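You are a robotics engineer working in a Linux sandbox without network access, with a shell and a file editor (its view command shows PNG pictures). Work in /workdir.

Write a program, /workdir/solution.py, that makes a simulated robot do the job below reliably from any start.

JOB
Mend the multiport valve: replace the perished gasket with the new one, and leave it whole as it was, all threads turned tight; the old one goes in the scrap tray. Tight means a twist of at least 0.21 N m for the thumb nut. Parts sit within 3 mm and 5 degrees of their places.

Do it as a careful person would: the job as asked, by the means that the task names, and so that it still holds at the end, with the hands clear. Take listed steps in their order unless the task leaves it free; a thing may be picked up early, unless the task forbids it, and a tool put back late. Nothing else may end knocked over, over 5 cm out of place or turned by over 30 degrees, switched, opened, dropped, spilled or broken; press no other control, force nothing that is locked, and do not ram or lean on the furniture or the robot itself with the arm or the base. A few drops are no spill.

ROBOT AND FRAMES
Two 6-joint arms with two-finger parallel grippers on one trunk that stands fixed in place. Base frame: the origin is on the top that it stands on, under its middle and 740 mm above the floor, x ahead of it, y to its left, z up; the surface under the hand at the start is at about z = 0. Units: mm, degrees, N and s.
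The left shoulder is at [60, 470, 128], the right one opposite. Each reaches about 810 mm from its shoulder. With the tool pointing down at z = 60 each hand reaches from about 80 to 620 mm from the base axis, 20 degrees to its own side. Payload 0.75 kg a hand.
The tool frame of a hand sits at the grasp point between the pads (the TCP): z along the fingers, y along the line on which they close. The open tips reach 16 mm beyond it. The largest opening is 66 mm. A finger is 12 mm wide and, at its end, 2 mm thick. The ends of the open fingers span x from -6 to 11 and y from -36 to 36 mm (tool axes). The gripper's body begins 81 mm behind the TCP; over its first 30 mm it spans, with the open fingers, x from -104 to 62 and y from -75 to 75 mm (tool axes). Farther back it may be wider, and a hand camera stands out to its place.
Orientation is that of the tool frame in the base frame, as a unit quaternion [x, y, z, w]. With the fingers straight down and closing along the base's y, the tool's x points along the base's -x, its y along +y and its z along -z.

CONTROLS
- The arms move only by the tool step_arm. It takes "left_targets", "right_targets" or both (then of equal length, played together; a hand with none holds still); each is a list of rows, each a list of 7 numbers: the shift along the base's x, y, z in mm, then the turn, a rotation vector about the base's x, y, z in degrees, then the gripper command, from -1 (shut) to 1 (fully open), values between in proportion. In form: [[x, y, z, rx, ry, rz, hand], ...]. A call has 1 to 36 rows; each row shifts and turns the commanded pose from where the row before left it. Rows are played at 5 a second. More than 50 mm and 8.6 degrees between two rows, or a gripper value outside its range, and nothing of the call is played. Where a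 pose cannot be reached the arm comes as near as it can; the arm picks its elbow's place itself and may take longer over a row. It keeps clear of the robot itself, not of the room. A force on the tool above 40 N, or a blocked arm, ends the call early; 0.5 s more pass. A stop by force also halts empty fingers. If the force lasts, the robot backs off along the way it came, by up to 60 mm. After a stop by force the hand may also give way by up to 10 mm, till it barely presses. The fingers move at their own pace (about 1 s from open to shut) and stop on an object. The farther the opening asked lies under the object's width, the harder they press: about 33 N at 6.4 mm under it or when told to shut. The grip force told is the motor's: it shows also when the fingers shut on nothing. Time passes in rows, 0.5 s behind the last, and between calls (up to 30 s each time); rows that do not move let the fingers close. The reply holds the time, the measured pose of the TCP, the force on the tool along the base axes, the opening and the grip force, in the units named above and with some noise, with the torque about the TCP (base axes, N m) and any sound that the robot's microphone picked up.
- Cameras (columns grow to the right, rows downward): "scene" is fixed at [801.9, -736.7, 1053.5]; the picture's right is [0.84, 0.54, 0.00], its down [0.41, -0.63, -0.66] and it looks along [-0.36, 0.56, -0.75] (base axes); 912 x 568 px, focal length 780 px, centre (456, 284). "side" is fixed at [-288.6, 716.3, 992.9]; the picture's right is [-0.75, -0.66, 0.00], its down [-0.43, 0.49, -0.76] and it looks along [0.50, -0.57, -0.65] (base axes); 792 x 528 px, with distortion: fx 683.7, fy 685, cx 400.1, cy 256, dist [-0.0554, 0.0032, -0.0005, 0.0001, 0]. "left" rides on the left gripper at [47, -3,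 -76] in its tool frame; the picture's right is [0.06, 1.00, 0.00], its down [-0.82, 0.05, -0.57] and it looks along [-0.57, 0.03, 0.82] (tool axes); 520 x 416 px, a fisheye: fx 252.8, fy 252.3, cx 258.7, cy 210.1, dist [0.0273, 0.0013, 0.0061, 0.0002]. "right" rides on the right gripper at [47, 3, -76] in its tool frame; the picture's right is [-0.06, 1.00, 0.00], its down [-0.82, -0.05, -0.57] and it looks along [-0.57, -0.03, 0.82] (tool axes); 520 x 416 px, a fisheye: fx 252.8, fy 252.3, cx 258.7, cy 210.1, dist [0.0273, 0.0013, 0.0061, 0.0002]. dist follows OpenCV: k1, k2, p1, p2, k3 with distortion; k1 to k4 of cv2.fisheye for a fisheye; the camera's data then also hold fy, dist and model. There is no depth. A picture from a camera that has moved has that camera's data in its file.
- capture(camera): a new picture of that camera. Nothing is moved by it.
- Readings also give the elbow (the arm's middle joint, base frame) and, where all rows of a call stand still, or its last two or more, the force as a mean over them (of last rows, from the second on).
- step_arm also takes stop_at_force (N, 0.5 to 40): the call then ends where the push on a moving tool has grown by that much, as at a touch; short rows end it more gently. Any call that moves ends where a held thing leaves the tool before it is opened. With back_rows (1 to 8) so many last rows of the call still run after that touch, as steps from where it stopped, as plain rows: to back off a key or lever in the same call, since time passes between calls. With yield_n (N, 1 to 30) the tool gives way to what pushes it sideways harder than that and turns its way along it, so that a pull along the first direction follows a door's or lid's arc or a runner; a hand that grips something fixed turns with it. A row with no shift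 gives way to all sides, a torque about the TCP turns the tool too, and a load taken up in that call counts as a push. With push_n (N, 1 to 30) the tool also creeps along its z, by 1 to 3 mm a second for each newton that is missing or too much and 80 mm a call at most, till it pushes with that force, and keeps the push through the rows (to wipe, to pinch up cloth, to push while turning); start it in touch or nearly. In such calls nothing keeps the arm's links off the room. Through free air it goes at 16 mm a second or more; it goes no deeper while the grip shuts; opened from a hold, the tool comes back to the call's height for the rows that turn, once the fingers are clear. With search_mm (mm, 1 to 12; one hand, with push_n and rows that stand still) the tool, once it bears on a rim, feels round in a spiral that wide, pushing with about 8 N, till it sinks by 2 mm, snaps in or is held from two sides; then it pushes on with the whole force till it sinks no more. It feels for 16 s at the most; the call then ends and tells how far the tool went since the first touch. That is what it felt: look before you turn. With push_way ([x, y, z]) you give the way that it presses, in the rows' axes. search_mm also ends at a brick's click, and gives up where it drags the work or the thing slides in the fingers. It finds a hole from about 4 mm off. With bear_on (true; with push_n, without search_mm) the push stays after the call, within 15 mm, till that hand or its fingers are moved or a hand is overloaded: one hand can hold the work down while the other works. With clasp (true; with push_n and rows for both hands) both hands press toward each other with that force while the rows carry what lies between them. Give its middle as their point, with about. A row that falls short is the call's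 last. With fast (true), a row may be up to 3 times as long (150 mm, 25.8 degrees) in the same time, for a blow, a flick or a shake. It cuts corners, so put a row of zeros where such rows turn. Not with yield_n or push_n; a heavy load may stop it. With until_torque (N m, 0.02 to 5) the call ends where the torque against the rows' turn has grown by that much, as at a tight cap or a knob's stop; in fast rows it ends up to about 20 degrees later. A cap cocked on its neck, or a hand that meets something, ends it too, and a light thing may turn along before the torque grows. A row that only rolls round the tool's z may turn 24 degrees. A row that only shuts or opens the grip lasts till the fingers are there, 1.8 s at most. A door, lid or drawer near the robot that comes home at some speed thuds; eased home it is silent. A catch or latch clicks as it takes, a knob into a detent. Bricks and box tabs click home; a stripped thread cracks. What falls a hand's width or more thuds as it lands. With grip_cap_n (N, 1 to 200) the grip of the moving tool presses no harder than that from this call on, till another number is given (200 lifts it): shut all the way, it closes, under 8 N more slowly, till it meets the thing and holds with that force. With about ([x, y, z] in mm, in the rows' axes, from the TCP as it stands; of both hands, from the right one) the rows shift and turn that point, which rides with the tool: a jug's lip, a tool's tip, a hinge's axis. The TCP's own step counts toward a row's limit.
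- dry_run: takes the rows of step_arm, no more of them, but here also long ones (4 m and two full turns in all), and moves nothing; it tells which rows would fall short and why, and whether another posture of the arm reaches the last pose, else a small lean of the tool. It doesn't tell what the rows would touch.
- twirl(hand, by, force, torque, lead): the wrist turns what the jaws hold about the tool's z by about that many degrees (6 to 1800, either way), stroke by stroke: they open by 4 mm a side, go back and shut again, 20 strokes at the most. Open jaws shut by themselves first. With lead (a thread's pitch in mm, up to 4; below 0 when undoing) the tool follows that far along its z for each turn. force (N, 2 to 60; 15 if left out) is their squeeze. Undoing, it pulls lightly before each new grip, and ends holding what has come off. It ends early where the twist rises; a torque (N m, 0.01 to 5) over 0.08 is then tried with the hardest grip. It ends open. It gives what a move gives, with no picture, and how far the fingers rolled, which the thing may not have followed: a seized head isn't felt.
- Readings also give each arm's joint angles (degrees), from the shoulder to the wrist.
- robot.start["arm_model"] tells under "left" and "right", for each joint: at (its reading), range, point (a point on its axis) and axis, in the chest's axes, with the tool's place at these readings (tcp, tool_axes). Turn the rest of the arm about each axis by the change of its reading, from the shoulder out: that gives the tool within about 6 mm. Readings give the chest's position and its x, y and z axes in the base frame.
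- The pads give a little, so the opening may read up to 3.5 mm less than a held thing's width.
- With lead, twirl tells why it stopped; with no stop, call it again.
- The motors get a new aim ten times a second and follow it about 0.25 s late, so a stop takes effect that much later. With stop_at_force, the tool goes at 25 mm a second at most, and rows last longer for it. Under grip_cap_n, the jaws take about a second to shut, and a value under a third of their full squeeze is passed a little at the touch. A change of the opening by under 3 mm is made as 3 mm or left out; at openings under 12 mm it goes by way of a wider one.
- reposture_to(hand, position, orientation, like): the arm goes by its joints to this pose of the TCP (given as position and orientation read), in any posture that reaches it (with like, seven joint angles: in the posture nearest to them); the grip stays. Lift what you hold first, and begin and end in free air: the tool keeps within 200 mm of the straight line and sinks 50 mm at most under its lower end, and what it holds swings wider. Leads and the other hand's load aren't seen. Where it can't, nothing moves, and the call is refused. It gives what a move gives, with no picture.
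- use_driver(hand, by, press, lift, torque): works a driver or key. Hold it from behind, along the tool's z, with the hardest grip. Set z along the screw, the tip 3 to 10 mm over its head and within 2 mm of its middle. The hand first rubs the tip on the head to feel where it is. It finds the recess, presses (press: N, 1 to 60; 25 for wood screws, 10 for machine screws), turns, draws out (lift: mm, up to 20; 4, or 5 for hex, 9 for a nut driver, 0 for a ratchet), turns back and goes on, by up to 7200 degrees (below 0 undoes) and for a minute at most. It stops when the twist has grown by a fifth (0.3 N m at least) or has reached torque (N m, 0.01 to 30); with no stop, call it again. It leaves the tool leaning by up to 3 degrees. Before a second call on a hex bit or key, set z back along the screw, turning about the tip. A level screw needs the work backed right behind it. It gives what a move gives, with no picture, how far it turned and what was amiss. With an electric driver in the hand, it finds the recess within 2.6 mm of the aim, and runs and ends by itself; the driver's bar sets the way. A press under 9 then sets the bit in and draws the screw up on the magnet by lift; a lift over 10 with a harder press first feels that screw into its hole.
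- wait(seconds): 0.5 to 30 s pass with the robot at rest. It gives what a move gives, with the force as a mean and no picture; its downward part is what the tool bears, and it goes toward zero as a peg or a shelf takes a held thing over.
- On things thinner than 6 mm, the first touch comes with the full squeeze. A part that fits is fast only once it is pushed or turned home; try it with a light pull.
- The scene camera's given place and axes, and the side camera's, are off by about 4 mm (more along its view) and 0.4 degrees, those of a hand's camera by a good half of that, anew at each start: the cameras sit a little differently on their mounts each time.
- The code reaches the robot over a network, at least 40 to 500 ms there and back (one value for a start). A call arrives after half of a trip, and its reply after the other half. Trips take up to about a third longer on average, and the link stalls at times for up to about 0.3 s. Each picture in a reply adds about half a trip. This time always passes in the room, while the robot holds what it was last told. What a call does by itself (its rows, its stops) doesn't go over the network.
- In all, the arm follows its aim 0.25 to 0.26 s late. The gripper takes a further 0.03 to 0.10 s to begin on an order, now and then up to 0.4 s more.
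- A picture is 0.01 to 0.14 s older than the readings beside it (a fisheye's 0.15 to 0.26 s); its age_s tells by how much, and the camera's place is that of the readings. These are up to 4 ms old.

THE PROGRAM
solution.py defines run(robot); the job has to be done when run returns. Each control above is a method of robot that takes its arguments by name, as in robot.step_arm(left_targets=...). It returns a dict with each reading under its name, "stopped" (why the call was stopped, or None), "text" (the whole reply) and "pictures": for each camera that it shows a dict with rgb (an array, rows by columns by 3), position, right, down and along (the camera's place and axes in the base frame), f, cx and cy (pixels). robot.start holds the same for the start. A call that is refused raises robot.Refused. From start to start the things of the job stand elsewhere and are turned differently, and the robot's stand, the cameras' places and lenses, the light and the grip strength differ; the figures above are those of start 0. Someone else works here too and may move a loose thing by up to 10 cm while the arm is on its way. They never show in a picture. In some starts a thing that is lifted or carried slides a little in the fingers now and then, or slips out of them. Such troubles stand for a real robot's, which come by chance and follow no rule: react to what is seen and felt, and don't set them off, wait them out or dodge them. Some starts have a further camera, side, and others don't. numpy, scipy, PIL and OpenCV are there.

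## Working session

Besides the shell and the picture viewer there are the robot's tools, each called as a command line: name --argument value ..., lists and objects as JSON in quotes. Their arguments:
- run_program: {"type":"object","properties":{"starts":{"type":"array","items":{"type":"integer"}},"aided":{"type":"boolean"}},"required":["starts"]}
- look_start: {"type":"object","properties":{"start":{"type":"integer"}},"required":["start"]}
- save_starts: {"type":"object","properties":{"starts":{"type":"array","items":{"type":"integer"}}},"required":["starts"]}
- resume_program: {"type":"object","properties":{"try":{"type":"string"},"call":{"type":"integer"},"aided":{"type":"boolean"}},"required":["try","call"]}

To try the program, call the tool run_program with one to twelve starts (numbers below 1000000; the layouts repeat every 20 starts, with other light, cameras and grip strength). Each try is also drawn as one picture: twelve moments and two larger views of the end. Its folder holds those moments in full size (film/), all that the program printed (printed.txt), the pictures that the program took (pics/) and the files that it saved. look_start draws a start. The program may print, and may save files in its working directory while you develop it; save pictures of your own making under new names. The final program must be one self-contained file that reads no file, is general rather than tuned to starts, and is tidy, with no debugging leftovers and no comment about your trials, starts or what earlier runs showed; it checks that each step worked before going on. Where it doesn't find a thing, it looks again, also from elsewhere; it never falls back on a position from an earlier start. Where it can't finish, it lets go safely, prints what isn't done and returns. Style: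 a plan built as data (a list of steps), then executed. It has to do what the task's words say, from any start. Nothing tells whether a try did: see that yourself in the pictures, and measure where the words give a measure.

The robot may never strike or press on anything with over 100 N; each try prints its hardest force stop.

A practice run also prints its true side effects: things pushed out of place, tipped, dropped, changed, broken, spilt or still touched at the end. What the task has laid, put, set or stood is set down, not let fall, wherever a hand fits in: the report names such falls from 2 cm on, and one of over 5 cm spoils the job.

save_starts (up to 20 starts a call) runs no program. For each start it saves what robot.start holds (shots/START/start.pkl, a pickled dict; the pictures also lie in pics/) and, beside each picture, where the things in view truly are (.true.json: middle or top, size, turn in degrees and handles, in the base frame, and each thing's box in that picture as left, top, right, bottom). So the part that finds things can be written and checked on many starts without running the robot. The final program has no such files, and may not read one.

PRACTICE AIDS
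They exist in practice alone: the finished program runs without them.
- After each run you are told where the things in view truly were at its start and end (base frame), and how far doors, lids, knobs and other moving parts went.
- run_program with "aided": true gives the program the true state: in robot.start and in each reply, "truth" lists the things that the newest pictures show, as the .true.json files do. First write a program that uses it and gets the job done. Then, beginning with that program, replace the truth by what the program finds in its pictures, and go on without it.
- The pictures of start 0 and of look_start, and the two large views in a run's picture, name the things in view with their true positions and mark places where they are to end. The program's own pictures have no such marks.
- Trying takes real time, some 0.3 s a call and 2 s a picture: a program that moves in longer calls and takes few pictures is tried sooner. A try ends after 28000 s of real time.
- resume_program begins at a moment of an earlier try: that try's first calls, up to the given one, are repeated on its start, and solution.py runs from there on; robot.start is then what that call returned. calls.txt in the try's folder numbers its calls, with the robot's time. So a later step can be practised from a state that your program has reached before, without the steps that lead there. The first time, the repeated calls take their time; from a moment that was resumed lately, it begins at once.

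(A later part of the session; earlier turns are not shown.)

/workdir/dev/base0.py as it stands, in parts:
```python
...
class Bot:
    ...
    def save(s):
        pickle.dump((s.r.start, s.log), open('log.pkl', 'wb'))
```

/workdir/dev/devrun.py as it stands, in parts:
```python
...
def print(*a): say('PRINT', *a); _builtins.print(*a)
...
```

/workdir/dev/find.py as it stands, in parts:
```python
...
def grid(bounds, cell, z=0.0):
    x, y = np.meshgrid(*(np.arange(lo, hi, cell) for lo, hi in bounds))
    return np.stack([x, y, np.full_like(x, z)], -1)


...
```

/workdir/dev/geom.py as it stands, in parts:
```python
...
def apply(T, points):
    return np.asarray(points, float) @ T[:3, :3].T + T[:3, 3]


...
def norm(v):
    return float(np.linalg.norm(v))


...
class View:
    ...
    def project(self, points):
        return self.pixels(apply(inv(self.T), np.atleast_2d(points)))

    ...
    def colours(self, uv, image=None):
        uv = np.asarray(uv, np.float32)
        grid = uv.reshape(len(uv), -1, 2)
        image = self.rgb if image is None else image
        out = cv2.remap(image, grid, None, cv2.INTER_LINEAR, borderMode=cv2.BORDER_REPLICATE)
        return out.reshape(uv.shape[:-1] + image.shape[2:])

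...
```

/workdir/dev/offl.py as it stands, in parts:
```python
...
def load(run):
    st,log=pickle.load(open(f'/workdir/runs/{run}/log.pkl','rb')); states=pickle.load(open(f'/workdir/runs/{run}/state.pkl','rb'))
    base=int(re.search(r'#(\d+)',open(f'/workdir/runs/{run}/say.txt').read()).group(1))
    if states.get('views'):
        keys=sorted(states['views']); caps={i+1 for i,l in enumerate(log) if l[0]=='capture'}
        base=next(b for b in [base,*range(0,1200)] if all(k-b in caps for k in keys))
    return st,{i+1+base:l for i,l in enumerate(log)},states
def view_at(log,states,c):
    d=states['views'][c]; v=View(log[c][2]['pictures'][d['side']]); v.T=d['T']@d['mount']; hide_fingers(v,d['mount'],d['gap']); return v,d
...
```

```bash
cd /workdir/runs; for s in 78 76; do echo "=== $s"; awk '/INJECT cover/{f=1} f' 041_start$s/say.txt | cut -c1-220 | head -34; done
```

```text
=== 78
#229 t=706 INJECT cover 6 16 [429.1 167.  146.6] gap 0.00
PRINT park cover: injected
#234 t=712 look left arm [-0.1  0.  -0.2 -0.  -0.  -0. ] lever:28/0.74 rotor:84/0.90 old gasket:2/0.61 nut 1:29/0.99 body:215/0.73
#234 t=712 spot cover none
#236 t=721 look left arm [0. 0. 0. 0. 0. 0.] lever:32/0.62 new gasket:12/0.06 nut 1:28/0.93
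gone? new gasket 127.87 0.06
#236 t=721 spot new gasket none
#236 t=721 spot cover [332.8 253.2  38.5] y-100 t10 93 0.60 0.5794069 true [331, 236, 25] y80 t180 err [ 0.7 -4.3 35.5]
wide cover 0.54 60/0.33
#238 t=732 look left arm [0. 0. 0. 0. 0. 0.] lever:25/0.91 cover:108/0.54 new gasket:11/0.06 nut 1:40/0.90 nut 2:47/0.94 body:55/0.64
       cover moved [-0.4 -2.3 -2.7 -3.1  3.4 -1.8] at [330.4 254.4  36.2] y-101 t14.6 true [331, 236, 25] y80 t180 err [-1.4 -4.5 31.8]
gone? new gasket 157.08 0.06
#238 t=732 spot new gasket [221.  274.6  10.7] y59 t0 128 0.83 0.28 true [223, 275, 16] y59 t0 err [-1.9 -0.4 -1.3]
#240 t=738 look left arm [-0.1  0.1 -0.  -0.  -0.  -0. ] lever:22/0.43 rotor:5/1.00 old gasket:1/0.31 new gasket:92/0.67 nut 1:33/0.99 nut 2:43/0.97 body:85/0.70
#240 t=738 spot cover none
#242 t=746 look left arm [0. 0. 0. 0. 0. 0.] lever:26/0.48 new gasket:160/0.79 nut 1:29/0.88 body:35/0.76
#242 t=746 spot cover [333.1 251.9  35.1] y-100 t9 119 0.76 0.6494868 true [331, 236, 25] y80 t180 err [-4.3  0.2 35.7]
wide cover 0.49 81/0.36
#244 t=754 look left arm [-0.1 -0.1  0.1 -0.  -0.  -0.1] lever:10/1.00 cover:102/0.49 new gasket:48/0.75 nut 1:41/0.94 nut 2:33/0.94 body:108/0.70
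       cover moved [-1.1 -0.1  2.5  5.7 -2.3  0. ] at [332.9 253.2  37.4] y-100 t15.0 true [331, 236, 25] y80 t180 err [-6.8  2.9 38.3]
#246 t=757 look left arm [ 0.  0. -0. -0. -0. -0.] lever:22/0.44 rotor:7/1.00 new gasket:84/0.67 nut 1:30/0.89 nut 2:39/0.89 body:87/0.70
#246 t=757 spot cover none
#248 t=764 look left arm [0. 0. 0. 0. 0. 0.] lever:27/0.60 new gasket:160/0.80 nut 1:32/0.96 body:34/0.75
#248 t=764 spot cover [330.1 252.   35.8] y-99 t13 109 0.71 0.6524631 true [331, 236, 25] y80 t180 err [ 2.1 -1.9 35.6]
wide cover 0.64 90/0.40
#250 t=772 look left arm [ 0.5 -0.6 -0.4 -0.2 -0.1 -0. ] lever:23/0.90 cover:119/0.64 rotor:29/0.98 new gasket:134/0.89 nut 1:41/0.92 nut 2:41/0.95 body:121/0.78
       cover moved [-1.  -0.  -0.1  3.3 -5.6 -1.5] at [330.2 253.   35.6] y-99 t12.2 true [331, 236, 25] y80 t180 err [ 1.1  1.8 37.4]
#254 t=780 took cover left T [341.8 256.7  84.8] head -24 lean 13 q [ 32.   9. 109.  10.  68.  -0.] gap 0.00
PRINT park cover: the fingers missed the cover
wide cover 0.69 111/0.55
#259 t=787 look left arm [ 0.2  0.  -0.1 -0.  -0.1 -0. ] lever:21/0.93 cover:136/0.69 rotor:45/0.91 new gasket:116/0.89 nut 1:45/0.94 nut 2:36/0.84 body:124/0.71
       cover moved [-1.  -0.4 -0.6  1.8 -2.1 -0.1] at [329.9 254.   35. ] y-99 t12.4 true [331, 236, 25] y80 t180 err [ 0.3  3.9 37.3]
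#263 t=794 took cover left T [340.  260.   85.8] head -24 lean 13 q [ 31.   7. 111.  11.  65.  -2.] gap 0.00
PRINT park cover: the fingers missed the cover
=== 76
#367 t=958 INJECT cover 9 12 [244.4 -49.4 164.1] gap 0.00
PRINT fit_in cover: injected
#373 t=972 look right arm [ 0.1  0.  -0.1  0.   0.  -0. ] rotor:83/0.90 new gasket:3/0.92 nut 1:41/0.93 nut 2:22/0.74 nut 3:41/0.95 tray:22/0.89 body:328/0.90
#373 t=972 spot cover none
#376 t=987 look left arm [ 0.3  0.  -0.   0.   0.   0. ] rotor:36/0.96 new gasket:2/1.00 nut 2:28/0.98 body:183/0.75
#376 t=987 spot cover none
#378 t=995 look left arm [ 0.1 -0.  -0.   0.   0.  -0. ] rotor:80/0.78 new gasket:3/1.00 nut 2:29/0.86 body:175/0.73
#378 t=995 spot cover [81.7 98.8 40. ] y-18 t24 111 0.62 0.5822344 true [60, 84, 27] y47 t177 err [27.7 12.6 43.1]
wide cover 0.56 83/0.46
#380 t=1002 look left arm [-0.5 -0.1 -0.5 -0.   0.2 -0.2] cover:91/0.56 nut 2:39/0.89 body:103/0.66
       cover moved [-2.1 -0.2  0.9 -0.3 -2.7  1.2] at [79.4 99.2 39.9] y-17 t26.4 true [60, 84, 27] y47 t177 err [24.2 14.  43.3]
#385 t=1012 took cover left T [ 68.5 107.4  86.9] head 11 lean 26 q [ 76.   1. 122.  32.  50.  62.] gap 0.00
PRINT fit_in cover: the fingers missed the cover
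wide cover 0.60 92/0.46
#390 t=1020 look left arm [ 0.3 -0.3 -0.2  0.1  0.1 -0. ] cover:89/0.60 rotor:20/1.00 nut 2:38/0.90 body:105/0.69
       cover moved [ 0.3 -0.3 -1.2 -2.1 -2.7  0.2] at [80.1 98.8 38.9] y-16 t29.3 true [60, 84, 27] y47 t177 err [23.8 14.9 42.5]
#395 t=1029 took cover left T [ 67.9 106.6  83.5] head -4 lean 29 q [ 74.   8. 114.  34.  65.  47.] gap 0.00
PRINT fit_in cover: the fingers missed the cover
PRINT fit_in cover: no grasp takes the cover to its place
PRINT fit_in cover: no grasp takes the cover to its place
PRINT Not done from step 13
```

```bash
cd /workdir/runs; for d in $(ls -d 0*_start*); do grep -h -i "left the tool\|slipped out\|has swung\|not seen in the fingers" $d/printed.txt 2>/dev/null | cut -c1-60 | sed "s/^/$d /"; done | grep -v "^03[56]" | awk '{k=$1" "$2" "$3" "$4; if(!(k in s)){s[k]=1; print}}'; ls -d 0*_start* | wc -l
```

```text
022_start0 park cover: stopped in row 6 (left hand): the held thing lef
022_start12 park nut 3: the nut 3 is not seen in the fingers
022_start12 fit_in new gasket: the new gasket is not seen in the fingers
022_start12 fit_in nut 3: the nut 3 is not seen in the fingers
026_start15 fit_in cover: stopped in row 7 (left hand): the held thing l
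030_start14 fit_in new gasket: the new gasket is not seen in the fingers
030_start19 park lever: the lever is not seen in the fingers
030_start9 park lever: the lever is not seen in the fingers
037_start48 scrap old gasket: stopped in row 6 (right hand): the held th
037_start49 park cover: stopped in row 34 (left hand): the held thing le
038_start1 park rotor: stopped in row 10 (left hand): the held thing le
038_start15 park cover: stopped in row 19 (right hand): the held thing l
039_start101 fit_in rotor: stopped in row 9 (left hand): the held thing l
039_start105 park cover: stopped in row 23 (left hand): the held thing le
040_start74 park lever: stopped in row 18 (right hand): the held thing l
041_start81 fit_in cover: stopped in row 7 (left hand): the held thing l
041_start85 fit_in lever: the lever has swung in the fingers
041_start86 fit_in cover: stopped in row 10 (left hand): the held thing 
132
```

```bash
cd /workdir/runs; for s in 80 82 85 86 76 79; do echo "=== $s"; grep -A12 'INJECT lever' 041_start$s/say.txt | grep "INJECT\|spot lever \[\|lever moved" | cut -c1-190 | head -8; done; echo; grep -A14 'INJECT old' 041_start84/say.txt | cut -c1-200
```

```text
=== 80
#47 t=139 INJECT lever 5 10 [175.1 214.7 126.2] gap 0.00
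#54 t=155 spot lever [385.5 120.8   4.6] y16 t11 24 0.62 0.82878935 true [359, 117, 14] y104 t90 err [-0.  -2.7 -4. ]
=== 82
#885 t=2225 INJECT lever 4 15 [252.1 103.2 163.4] gap 0.00
#890 t=2233 spot lever [302.2 220.2  -0.4] y8 t4 32 0.73 0.78 true [279, 219, 12] y96 t90 err [-3.1 -2.4 -4.1]
       lever moved [-0.2 -1.5  0.1  0.2 -0.2 -1.8] at [302.1 218.6  -0.4] y6 t3.5 true [279, 219, 12] y96 t90 err [-3.3 -3.1 -4.1]
       lever moved [  0.6  -2.2   0.3  -1.3  -0.6 -18.8] at [303.  216.5  -0.1] y-13 t4.1 true [281, 226, 12] y77 t90 err [-4.  -3.5 -4. ]
=== 85
#44 t=89 INJECT lever 11 15 [345.8 374.5  97.7] gap 0.00
#49 t=96 spot lever [320.6 309.8  -6.1] y-134 t3 26 0.89 0.893444 true [326, 332, 9] y-134 t4 err [13.1 -3.1 -6.6]
       lever moved [-1.4 -1.3  5.  -0.6  0.  -0.2] at [320.9 311.9  -1.2] y-134 t3.4 true [326, 332, 9] y-134 t4 err [13.5 -1.2 -1.7]
       lever moved [0.7 0.  0.5 0.5 0.1 0.1] at [319.7 309.9  89.1] y-134 t3.4 true [325, 330, 99] y-135 t5 err [13.2 -1.1 -1.4]
       lever moved [0.  0.1 0.  0.4 0.1 0. ] at [345.5 377.6  86.7] y180 t3.3 true [359, 379, 96] y179 t5 err [13.1 -1.4 -0.9]
#806 t=2108 INJECT lever 16 24 [228.   93.7 194.5] gap 0.00
#811 t=2116 spot lever [292.4  67.8  -0.5] y-90 t4 43 0.76 0.78 true [278, 96, 10] y88 t179 err [14.6 -1.6 -2.1]
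       lever moved [-0.5 -0.6  0.4  0.  -0.1 -0.8] at [291.9  68.4  -0.1] y-91 t3.5 true [278, 96, 10] y88 t179 err [14.4 -1.1 -1.7]
=== 86
#47 t=111 INJECT lever 13 13 [190.8 266.2  91. ] gap 0.00
#52 t=119 spot lever [223.3 293.7  -0.7] y62 t4 35 0.90 0.81 true [203, 266, 10] y-118 t179 err [ 7.7  4.4 -2.3]
       lever moved [-1.  -0.9 -0.2 -0.1 -0.1 -0.6] at [223.6 292.4  -1. ] y61 t3.9 true [203, 266, 10] y-118 t179 err [ 7.7  3.1 -2.6]
       lever moved [-0.8 -0.3  0.3  0.2 -0.5  1.6] at [223.8 290.2  93.4] y63 t3.4 true [205, 263, 104] y-116 t179 err [ 6.5  3.7 -2.1]
#745 t=1896 INJECT lever 2 2 [245.7  56.2 221.3] gap 0.00
#749 t=1904 spot lever [166.   99.9   3.5] y23 t9 50 0.96 0.8422666 true [136, 84, 13] y-156 t174 err [ 5.   5.  -3.7]
=== 76
#43 t=111 INJECT lever 11 14 [ 449.1 -367.1   87.9] gap 0.00
#48 t=118 spot lever [ 487.2 -295.4   -0.5] y-50 t4 51 0.89 0.78 true [464, -276, 10] y129 t179 err [ 6.1  1.  -2.1]
       lever moved [ 0.2 -1.5  2.2  0.2 -0.  -0.3] at [ 486.  -296.4    1.8] y-50 t3.5 true [464, -276, 10] y129 t179 err [5.1 0.1 0.1]
       lever moved [  0.8  -0.2 -11.1   1.7  -4.8  -0.7] at [ 482.9 -294.7   77.9] y-51 t8.0 true [460, -274, 86] y129 t177 err [ 5.7  0.3 -1.7]
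       lever moved [ 0.1  0.  -0.2  0.4 -0.1 -0.2] at [ 448.1 -365.6   90.2] y-0 t4.1 true [416, -366, 100] y-179 t176 err [ 5.5  0.3 -1.6]
=== 79
#48 t=117 INJECT lever 8 13 [189.5 266.  123.3] gap 0.00
#53 t=125 spot lever [314.3 225.7  -0.2] y171 t4 21 0.81 0.49 true [324, 223, 9] y-176 t4 err [16.5 -1.4 -0.8]
       lever moved [ 0.7  1.  -0.3  0.9  0.2 13.6] at [313.4 224.8  -0.4] y-175 t3.4 true [324, 223, 9] y-176 t4 err [15.8  4.  -1. ]
       lever moved [ 0.1  0.1 -0.   0.2  0.  -0.2] at [313.3 224.7  -0.5] y-175 t3.4 true [324, 223, 9] y-176 t4 err [15.7  3.8 -1. ]
       lever moved [-0.1 -0.1  0.3 -0.1  0.2  0.4] at [312.3 225.1  90.4] y-174 t3.5 true [323, 224, 100] y-175 t5 err [15.7  3.8 -1.1]

#284 t=892 INJECT old gasket 5 11 [ 181.3 -205.8  149. ] gap 0.00
PRINT scrap old gasket: injected
#289 t=900 look right arm [-0.   0.1 -0.1 -0.  -0.   0. ] lever:41/1.00 nut 1:13/0.32 nut 3:35/0.80 tray:86/0.74 body:311/0.88
#289 t=900 spot old gasket none
#291 t=906 look right arm [ 0.1 -0.4  0.   0.1  0.  -0. ] lever:44/0.93 nut 1:2/0.09 nut 2:13/0.75 nut 3:4/1.00 tray:81/0.80 body:197/0.86
#291 t=906 spot old gasket [ 263.4 -159.9   33.1] y-18 t46 153 0.76 0.40264237 true [257, -155, 40] y-125 t134 err [ 6.  -2.1 -4.1]
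PRINT scrap old gasket: no grasp takes the old gasket to its place
PRINT scrap old gasket: no grasp takes the old gasket to its place
PRINT scrap old gasket: no grasp takes the old gasket to its place
PRINT scrap old gasket: no grasp takes the old gasket to its place
PRINT Not done from step 10
```

```bash
cd /workdir/runs; for r in 040_start74 037_start49 038_start15 038_start1 037_start48 041_start81 041_start86 026_start15; do echo "=== $r"; python3 - $r <<'E'
import sys,pickle,re,numpy as np
r=sys.argv[1]
st,log=pickle.load(open(f'{r}/log.pkl','rb'))
for i,(n,k,rep) in enumerate(log):
    if rep.get('stopped') and 'left the tool' in rep['stopped']:
        side='left' if 'left_targets' in k else 'right'
        rows=np.array(k[side+'_targets']); row=int(re.search(r'row (\d+)',rep['stopped']).group(1))
        prev=[l[2] for l in log[:i] if side+'_position' in l[2]][-1]
        print(i+1,'from',prev[side+'_position'],'stop at',rep[side+'_position'],'row',row,'/',len(rows),'speed/row',np.linalg.norm(rows[:,:3],axis=1)[max(0,row-4):row].round(0), rep.get('heard'))
E
grep -A9 "STOPPED.*left the tool" $r/say.txt | grep "spot .* \[" | head -1 | cut -c1-170; done
```

```text
=== 040_start74
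44 from [244.5, -51.2, 234.9] stop at [506.6, -302.3, 104.8] row 18 / 18 speed/row [40. 10.  0.  0.] None
#53 t=125 spot lever [ 389.  -371.    -0.2] y-126 t4 30 0.97 0.55 true [396, -352, 9] y-125 t4 err [ 8.5  2.6 -0.8]
=== 037_start49
271 from [135.3, 43.8, 209.3] stop at [443.8, 470.1, 141.8] row 34 / 35 speed/row [44. 42. 32.  4.] thud
#276 t=838 spot cover [452.8 468.8  -0.3] y135 t0 144 0.83 0.63 true [444, 484, 25] y136 t0 err [-3.9 -2.5 -0.3]
=== 038_start15
241 from [196.3, -50.8, 134.5] stop at [196.2, -51.1, 207.6] row 19 / 19 speed/row [4. 3. 0. 0.] None
#246 t=767 spot cover [197.9 -47.8  75.1] y0 t0 159 0.84 0.55 true [208, -50, 100] y0 t0 err [8.  2.4 0. ]
=== 038_start1
372 from [138.1, 44.2, 147.5] stop at [138.1, 42.7, 183.9] row 10 / 10 speed/row [5. 5. 0. 0.] None
#377 t=950 spot rotor [135.4  44.   84.1] y-2 t4 112 0.83 0.60 true [142, 42, 117] y-5 t9 err [-5.2 -0.1 -0. ]
=== 037_start48
307 from [173.0, 46.1, 97.5] stop at [172.2, 46.1, 118.9] row 6 / 10 speed/row [5. 5. 5. 5.] None
#313 t=964 spot old gasket [145.9  53.7  71.3] y3 t1 144 0.81 0.50 true [140, 50, 73] y3 t0 err [5.9 3.8 2.3]
=== 041_start81
416 from [522.3, 423.2, 61.0] stop at [522.2, 423.3, 89.0] row 7 / 19 speed/row [5. 5. 5. 5.] None
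#421 t=1154 spot cover [518.7 419.9  -0.8] y134 t0 133 0.83 0.71 true [509, 436, 25] y134 t0 err [-2.6 -3.1 -0.8]
=== 041_start86
400 from [544.8, 367.0, 57.3] stop at [545.7, 365.9, 98.6] row 10 / 19 speed/row [5. 5. 5. 5.] None
#405 t=1008 spot cover [554.4 375.    1.3] y46 t0 145 0.79 0.69 true [559, 386, 25] y46 t0 err [7.9 1.9 1.3]
=== 026_start15
379 from [404.1, 375.2, 57.0] stop at [404.6, 375.9, 90.4] row 7 / 18 speed/row [5. 5. 5. 5.] None
#384 t=991 spot cover [409.6 375.2   0.5] y45 t0 149 0.80 0.62 true [416, 387, 25] y45 t0 err [6.3 0.9 0.5]
```

```bash
cd /workdir/dev; export OMP_NUM_THREADS=1; cat > t52.py <<'E'
from sim_look import *
from PIL import Image
def crop(run,c,name,half=45,z=8):
    st,log,states=load(run); v,d=view_at(log,states,c)
    later=[k for k in sorted(states['views']) if k>c]
    T=states['views'][later[0]]['parts'][name][0] if later else d['parts'][name][0]
    u,w=v.project(apply(T,(-20 if name=='lever' else 0,0,10)))[0].astype(int)
    im=np.pad(v.rgb,((200,200),(200,200),(0,0)))[w+200-half:w+200+half,u+200-half:u+200+half]
    return cv2.resize(im,(320,320),interpolation=cv2.INTER_CUBIC).clip(0,255).astype(np.uint8)
items=[a.split(':') for a in sys.argv[1:]]
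ims=[crop(r,int(c),n,int(h)) for r,c,n,h in items]
while len(ims)%4: ims.append(ims[0]*0)
Image.fromarray(np.vstack([np.hstack(ims[k:k+4]) for k in range(0,len(ims),4)])).save('/tmp/o.png')
E
grep -A8 'INJECT lever' ../runs/041_start{86,76,82,79}/say.txt | grep " look " | cut -c1-60; python3 t52.py 041_start86:52:lever:45 041_start86:54:lever:70 041_start76:50:lever:70 041_start79:55:lever:70 041_start82:890:lever:45 041_start82:892:lever:70 041_start78:242:cover:100 041_start78:250:cover:150
```

```text
../runs/041_start86/say.txt-#52 t=119 look left arm [-0.2  0
../runs/041_start86/say.txt-#54 t=126 look left arm [-0.7 -0
../runs/041_start86/say.txt-#749 t=1904 look left arm [ 0.2 
../runs/041_start76/say.txt-#48 t=118 look right arm [0. 0. 
../runs/041_start76/say.txt-#50 t=125 look right arm [0. 0. 
../runs/041_start82/say.txt-#890 t=2233 look left arm [ 0.2 
../runs/041_start82/say.txt-#892 t=2241 look left arm [0. 0.
../runs/041_start79/say.txt-#53 t=125 look left arm [-0.  -0
../runs/041_start79/say.txt-#55 t=132 look left arm [-0.7 -1
../runs/041_start79/say.txt-#57 t=135 look left arm [-0.1  0
```

View /tmp/o.png

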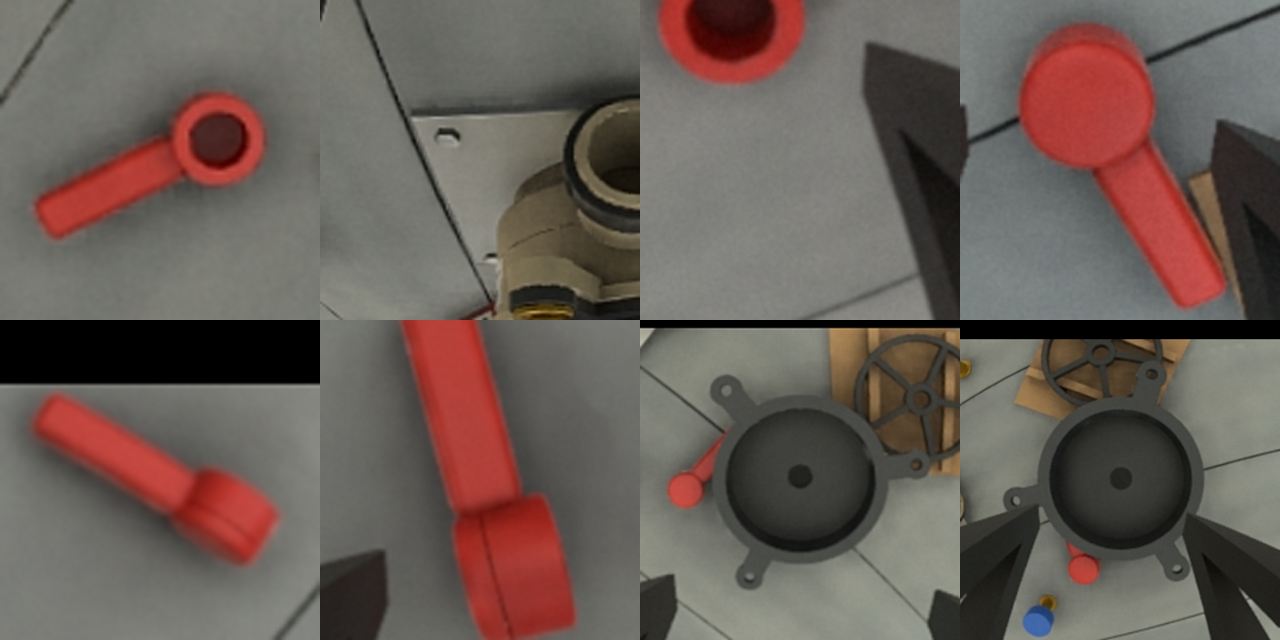

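```bash
cd /workdir/dev; export OMP_NUM_THREADS=1; cp job.py job_v6.py; cp find.py find_v6.py; cp room.py room_v6.py; cp parts.py parts_v6.py; cp arm.py arm_v6.py; cat t43.py; cat ov.py; cat ed.py
```

```text
# collect spot cases: /tmp/c43.pkl
from offl import *
import glob, collections
TRUE = {'lever': ('selector lever', (-26, 0, 10)), 'cover': ('valve cover', (18, 0, 25)), 'rotor': ('valve rotor', (0, 0, 33)),
        'old gasket': ('perished gasket', (0, 0, 4)), 'new gasket': ('new gasket', (0, 0, 4)), 'tray': ('scrap tray', (0, 0, 16)),
        **{n: ('thumb nut', (0, 0, 23)) for n in NUTS}}
if __name__=='__main__':
  out=[]
  for f in sorted(sum((glob.glob(f'/workdir/runs/{r}_*/say.txt') for r in sys.argv[1:]),[])):
    run=f.split('/')[-2]; txt=open(f).read(); sp=re.findall(r'#(\d+) t=\d+ spot (lever|cover|rotor|old gasket|new gasket|tray|nut \d) (.*)',txt)
    st,log,states=load(run)
    if 1 not in states: continue
    sp=[s for s in sp if int(s[0])>states[1]['call']]; count=collections.Counter(); seen=set()
    for c,name,rest in sp:
        c=int(c)
        if c not in states['views']: continue
        d=states['views'][c]; truth=log[c][2].get('truth') or []
        ts=[t for t in truth if t['name']==TRUE[name][0]]
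        if name in NUTS:
            known=[apply(T,(0,0,23)) for n,(T,s) in d['parts'].items() if n in NUTS and n!=name and s!='lost']
            ts=[t for t in ts if all(norm(k-t['centre'])>22 for k in known)]
        t=ts[0] if ts else None
        key=(name,tuple(np.round(np.array(t['centre'])/8)) if t else None); sig=(key,tuple(np.round(d['T'][:3,3]/15)))
        if sig in seen or count[key]>=(5 if t else 6): continue
        seen.add(sig); count[key]+=1
        body=states[1]['parts']['body']['T']; tv=[x for x in st['truth'] if x['name']=='valve cover'][0]['centre']
        pic=dict(log[c][2]['pictures'][d['side']])
        out.append(dict(run=run,c=c,name=name,d=d,pic=pic,truth=t,off=body[:3,3]-[tv[0]-18,tv[1],0],old=rest))
  pickle.dump(out,open('/tmp/c43.pkl','wb')); print(len(out),sum(o['truth'] is None for o in out))
  print(collections.Counter((o['run'][2:].replace('_start',':'),o['name'][:5],o['truth']['tilt'],int(o['truth']['centre'][2])) for o in out if o['truth'] and o['truth']['tilt']>3))
# usage: ov.py cols scale run:call,... : redo the fit of a look and draw matched edges
import sys
from offl import *
from data import mont
def redo(run, c, cache={}):
    if run not in cache: cache[run] = load(run)
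    st, log, states = cache[run]; v, d = view_at(log, states, c)
    D = {"fixed": None, "seated": (0.8, 0.8, 0.4, 0.3, 0.3, 1.5), "loose": (4, 4, 1.5, 0.7, 0.7, 4), "held": (2, 2, 2, 3, 3, 3)}
    th = {n: Thing(KINDS[n].solids, T, D[s]) for n, (T, s) in d['parts'].items() if s != 'lost' and n not in ('robot', 'leaflet') and norm(T[:2, 3] - v.T[:2, 3]) < 330}
    e = fit(v, list(th.values()), [2, 2, 2, .7, .7, .7], (10, 6, 4, 2.5, 2), inv(d['mount']))
    return v, d, th, e
def draw(v, e, s=2):
    im = cv2.resize(np.ascontiguousarray(v.rgb[:, :, ::-1]).astype(np.uint8), None, fx=s, fy=s, interpolation=cv2.INTER_CUBIC)
    if e is not None:
        ok = (np.abs(e.miss) < 1) & (e.weight > 0.15)
        for p, o in zip(v.project(e.points), ok): cv2.circle(im, tuple(int(x) for x in (p + .5) * s), 1, (0, 255, 0) if o else (0, 0, 255), -1)
    return im
if __name__ == '__main__':
    ims, lab = [], []
    for a in sys.argv[3:]:
        run, calls = a.split(':')
        for c in calls.split(','):
            v, d, th, e = redo(run, int(c)); ims.append(draw(v, e)); lab.append(f'{run}:{c}')
            print(c, ' '.join(f'{n}:{t.seen}/{t.support:.2f}' for n, t in th.items() if t.seen))
    mont(ims, '/workdir/pics/v.png', int(sys.argv[1]), float(sys.argv[2]), lab)
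def sub(f, pairs):
    s = open(f).read()
    for a, b in pairs:
        assert s.count(a) == 1, (f, a, s.count(a))
        s = s.replace(a, b)
    open(f, 'w').write(s)
def swap(f, first, until, new):
    s = open(f).read(); assert s.count(first) == 1, (first, s.count(first))
    a = s.index(first); b = s.index(until, a + 1)
    open(f, 'w').write(s[:a] + new + s[b:])
```

```bash
cd /workdir/dev; export OMP_NUM_THREADS=1; python3 t43.py 026 030 037 038 040 041 | cut -c1-1500; cat > t53.py <<'E'
# top-down plan views of flipped things
from sim_look import *
from PIL import Image
def plan(run,c,xy,z,half):
    st,log,states=load(run); v,d=view_at(log,states,c); v.clear[:]=1
    g=grid([(xy[0]-half,xy[0]+half),(xy[1]-half,xy[1]+half)],half/200,z)
    uv=v.project(g.reshape(-1,3)).reshape(*g.shape[:2],2)
    print(run,c,v.T[:3,3]); return v.colours(uv).clip(0,255).astype(np.uint8)
ims=[plan('041_start86',54,(223.6,292.4),18.5,25),plan('041_start76',50,(486,-296.4),18.5,25),plan('041_start78',242,(331,253),49.6,100)]
for im in ims[:2]: print(im[190:210,190:210].mean((0,1)), im[200,60:340:12,0])
print(ims[2][200,::8,1])
Image.fromarray(np.hstack(ims)).save('/tmp/o.png')
E
python3 t53.py
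```

```text
178 0
Counter({('8:0', 'cover', 35, 108): 5, ('8:13', 'nut 1', 4, 24): 5, ('8:13', 'cover', 4, 42): 5, ('8:15', 'old g', 24, 28): 5, ('8:18', 'cover', 176, 25): 5, ('8:2', 'cover', 176, 26): 5, ('8:4', 'cover', 12, 50): 5, ('8:6', 'old g', 28, 32): 5, ('8:7', 'cover', 39, 104): 5, ('8:9', 'old g', 37, 34): 5, ('8:0', 'lever', 90, 12): 4, ('1:78', 'cover', 180, 25): 4, ('8:11', 'old g', 157, 29): 3, ('0:74', 'lever', 4, 9): 3, ('1:76', 'cover', 177, 27): 3, ('1:82', 'nut 2', 90, 14): 3, ('1:85', 'rotor', 11, 42): 3, ('8:1', 'nut 2', 90, 14): 2, ('8:13', 'nut 3', 90, 14): 2, ('8:3', 'lever', 179, 10): 2, ('1:80', 'lever', 90, 14): 2, ('1:82', 'nut 2', 83, 13): 2, ('1:84', 'old g', 134, 40): 2, ('1:85', 'nut 1', 81, 13): 2, ('1:85', 'nut 1', 82, 13): 2, ('1:87', 'rotor', 11, 60): 2, ('6:1', 'nut 3', 91, 14): 1, ('6:6', 'nut 2', 180, 23): 1, ('0:16', 'nut 1', 90, 15): 1, ('0:16', 'nut 1', 90, 14): 1, ('7:55', 'nut 2', 90, 14): 1, ('8:0', 'rotor', 9, 117): 1, ('8:1', 'nut 2', 81, 13): 1, ('8:1', 'rotor', 9, 117): 1, ('8:13', 'lever', 10, 13): 1, ('8:13', 'nut 1', 90, 14): 1, ('8:13', 'nut 1', 81, 13): 1, ('8:15', 'rotor', 5, 38): 1, ('8:18', 'nut 1', 180, 23): 1, ('8:3', 'nut 2', 180, 23): 1, ('8:7', 'lever', 4, 9): 1, ('1:76', 'lever', 179, 10): 1, ('1:79', 'lever', 4, 9): 1, ('1:82', 'cover', 46, 52): 1, ('1:82', 'nut 3', 180, 23): 1, ('1:82', 'nut 3', 90, 14): 1, ('1:82', 'lever', 90, 12): 1, ('1:83', 'nut 3', 90, 14): 1, ('1:83', 'nut 3', 82, 13): 1, ('1:83', 'cover', 13, 139): 1, (
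041_start86 54 [223.9 332.6 135.6]
041_start76 50 [ 445.4 -267.5  130.8]
041_start78 242 [297.3 217.4 342.2]
[52.2 15.7 12.7] [ 80  92 147 159 160 102  70  52  47  50  52  53  53  50  46  43  45  66 120 154 155 147  91  83]
[53.3 15.9 14.6] [106 130 169 178 177 157  63  53  57  58  58  57  52  45  48  63  68  77 119 178 183 179 149 117]
[ 59  67  68  66  61  59  80  95  78  27  77  75  59  44  51  56  60  63  62  64  65  67  66  36  35  34  28  66  66  63  62  60  57  52  50  44  37  28  28  72  77  86 109 115 117 120 126 126 128
 130]
```

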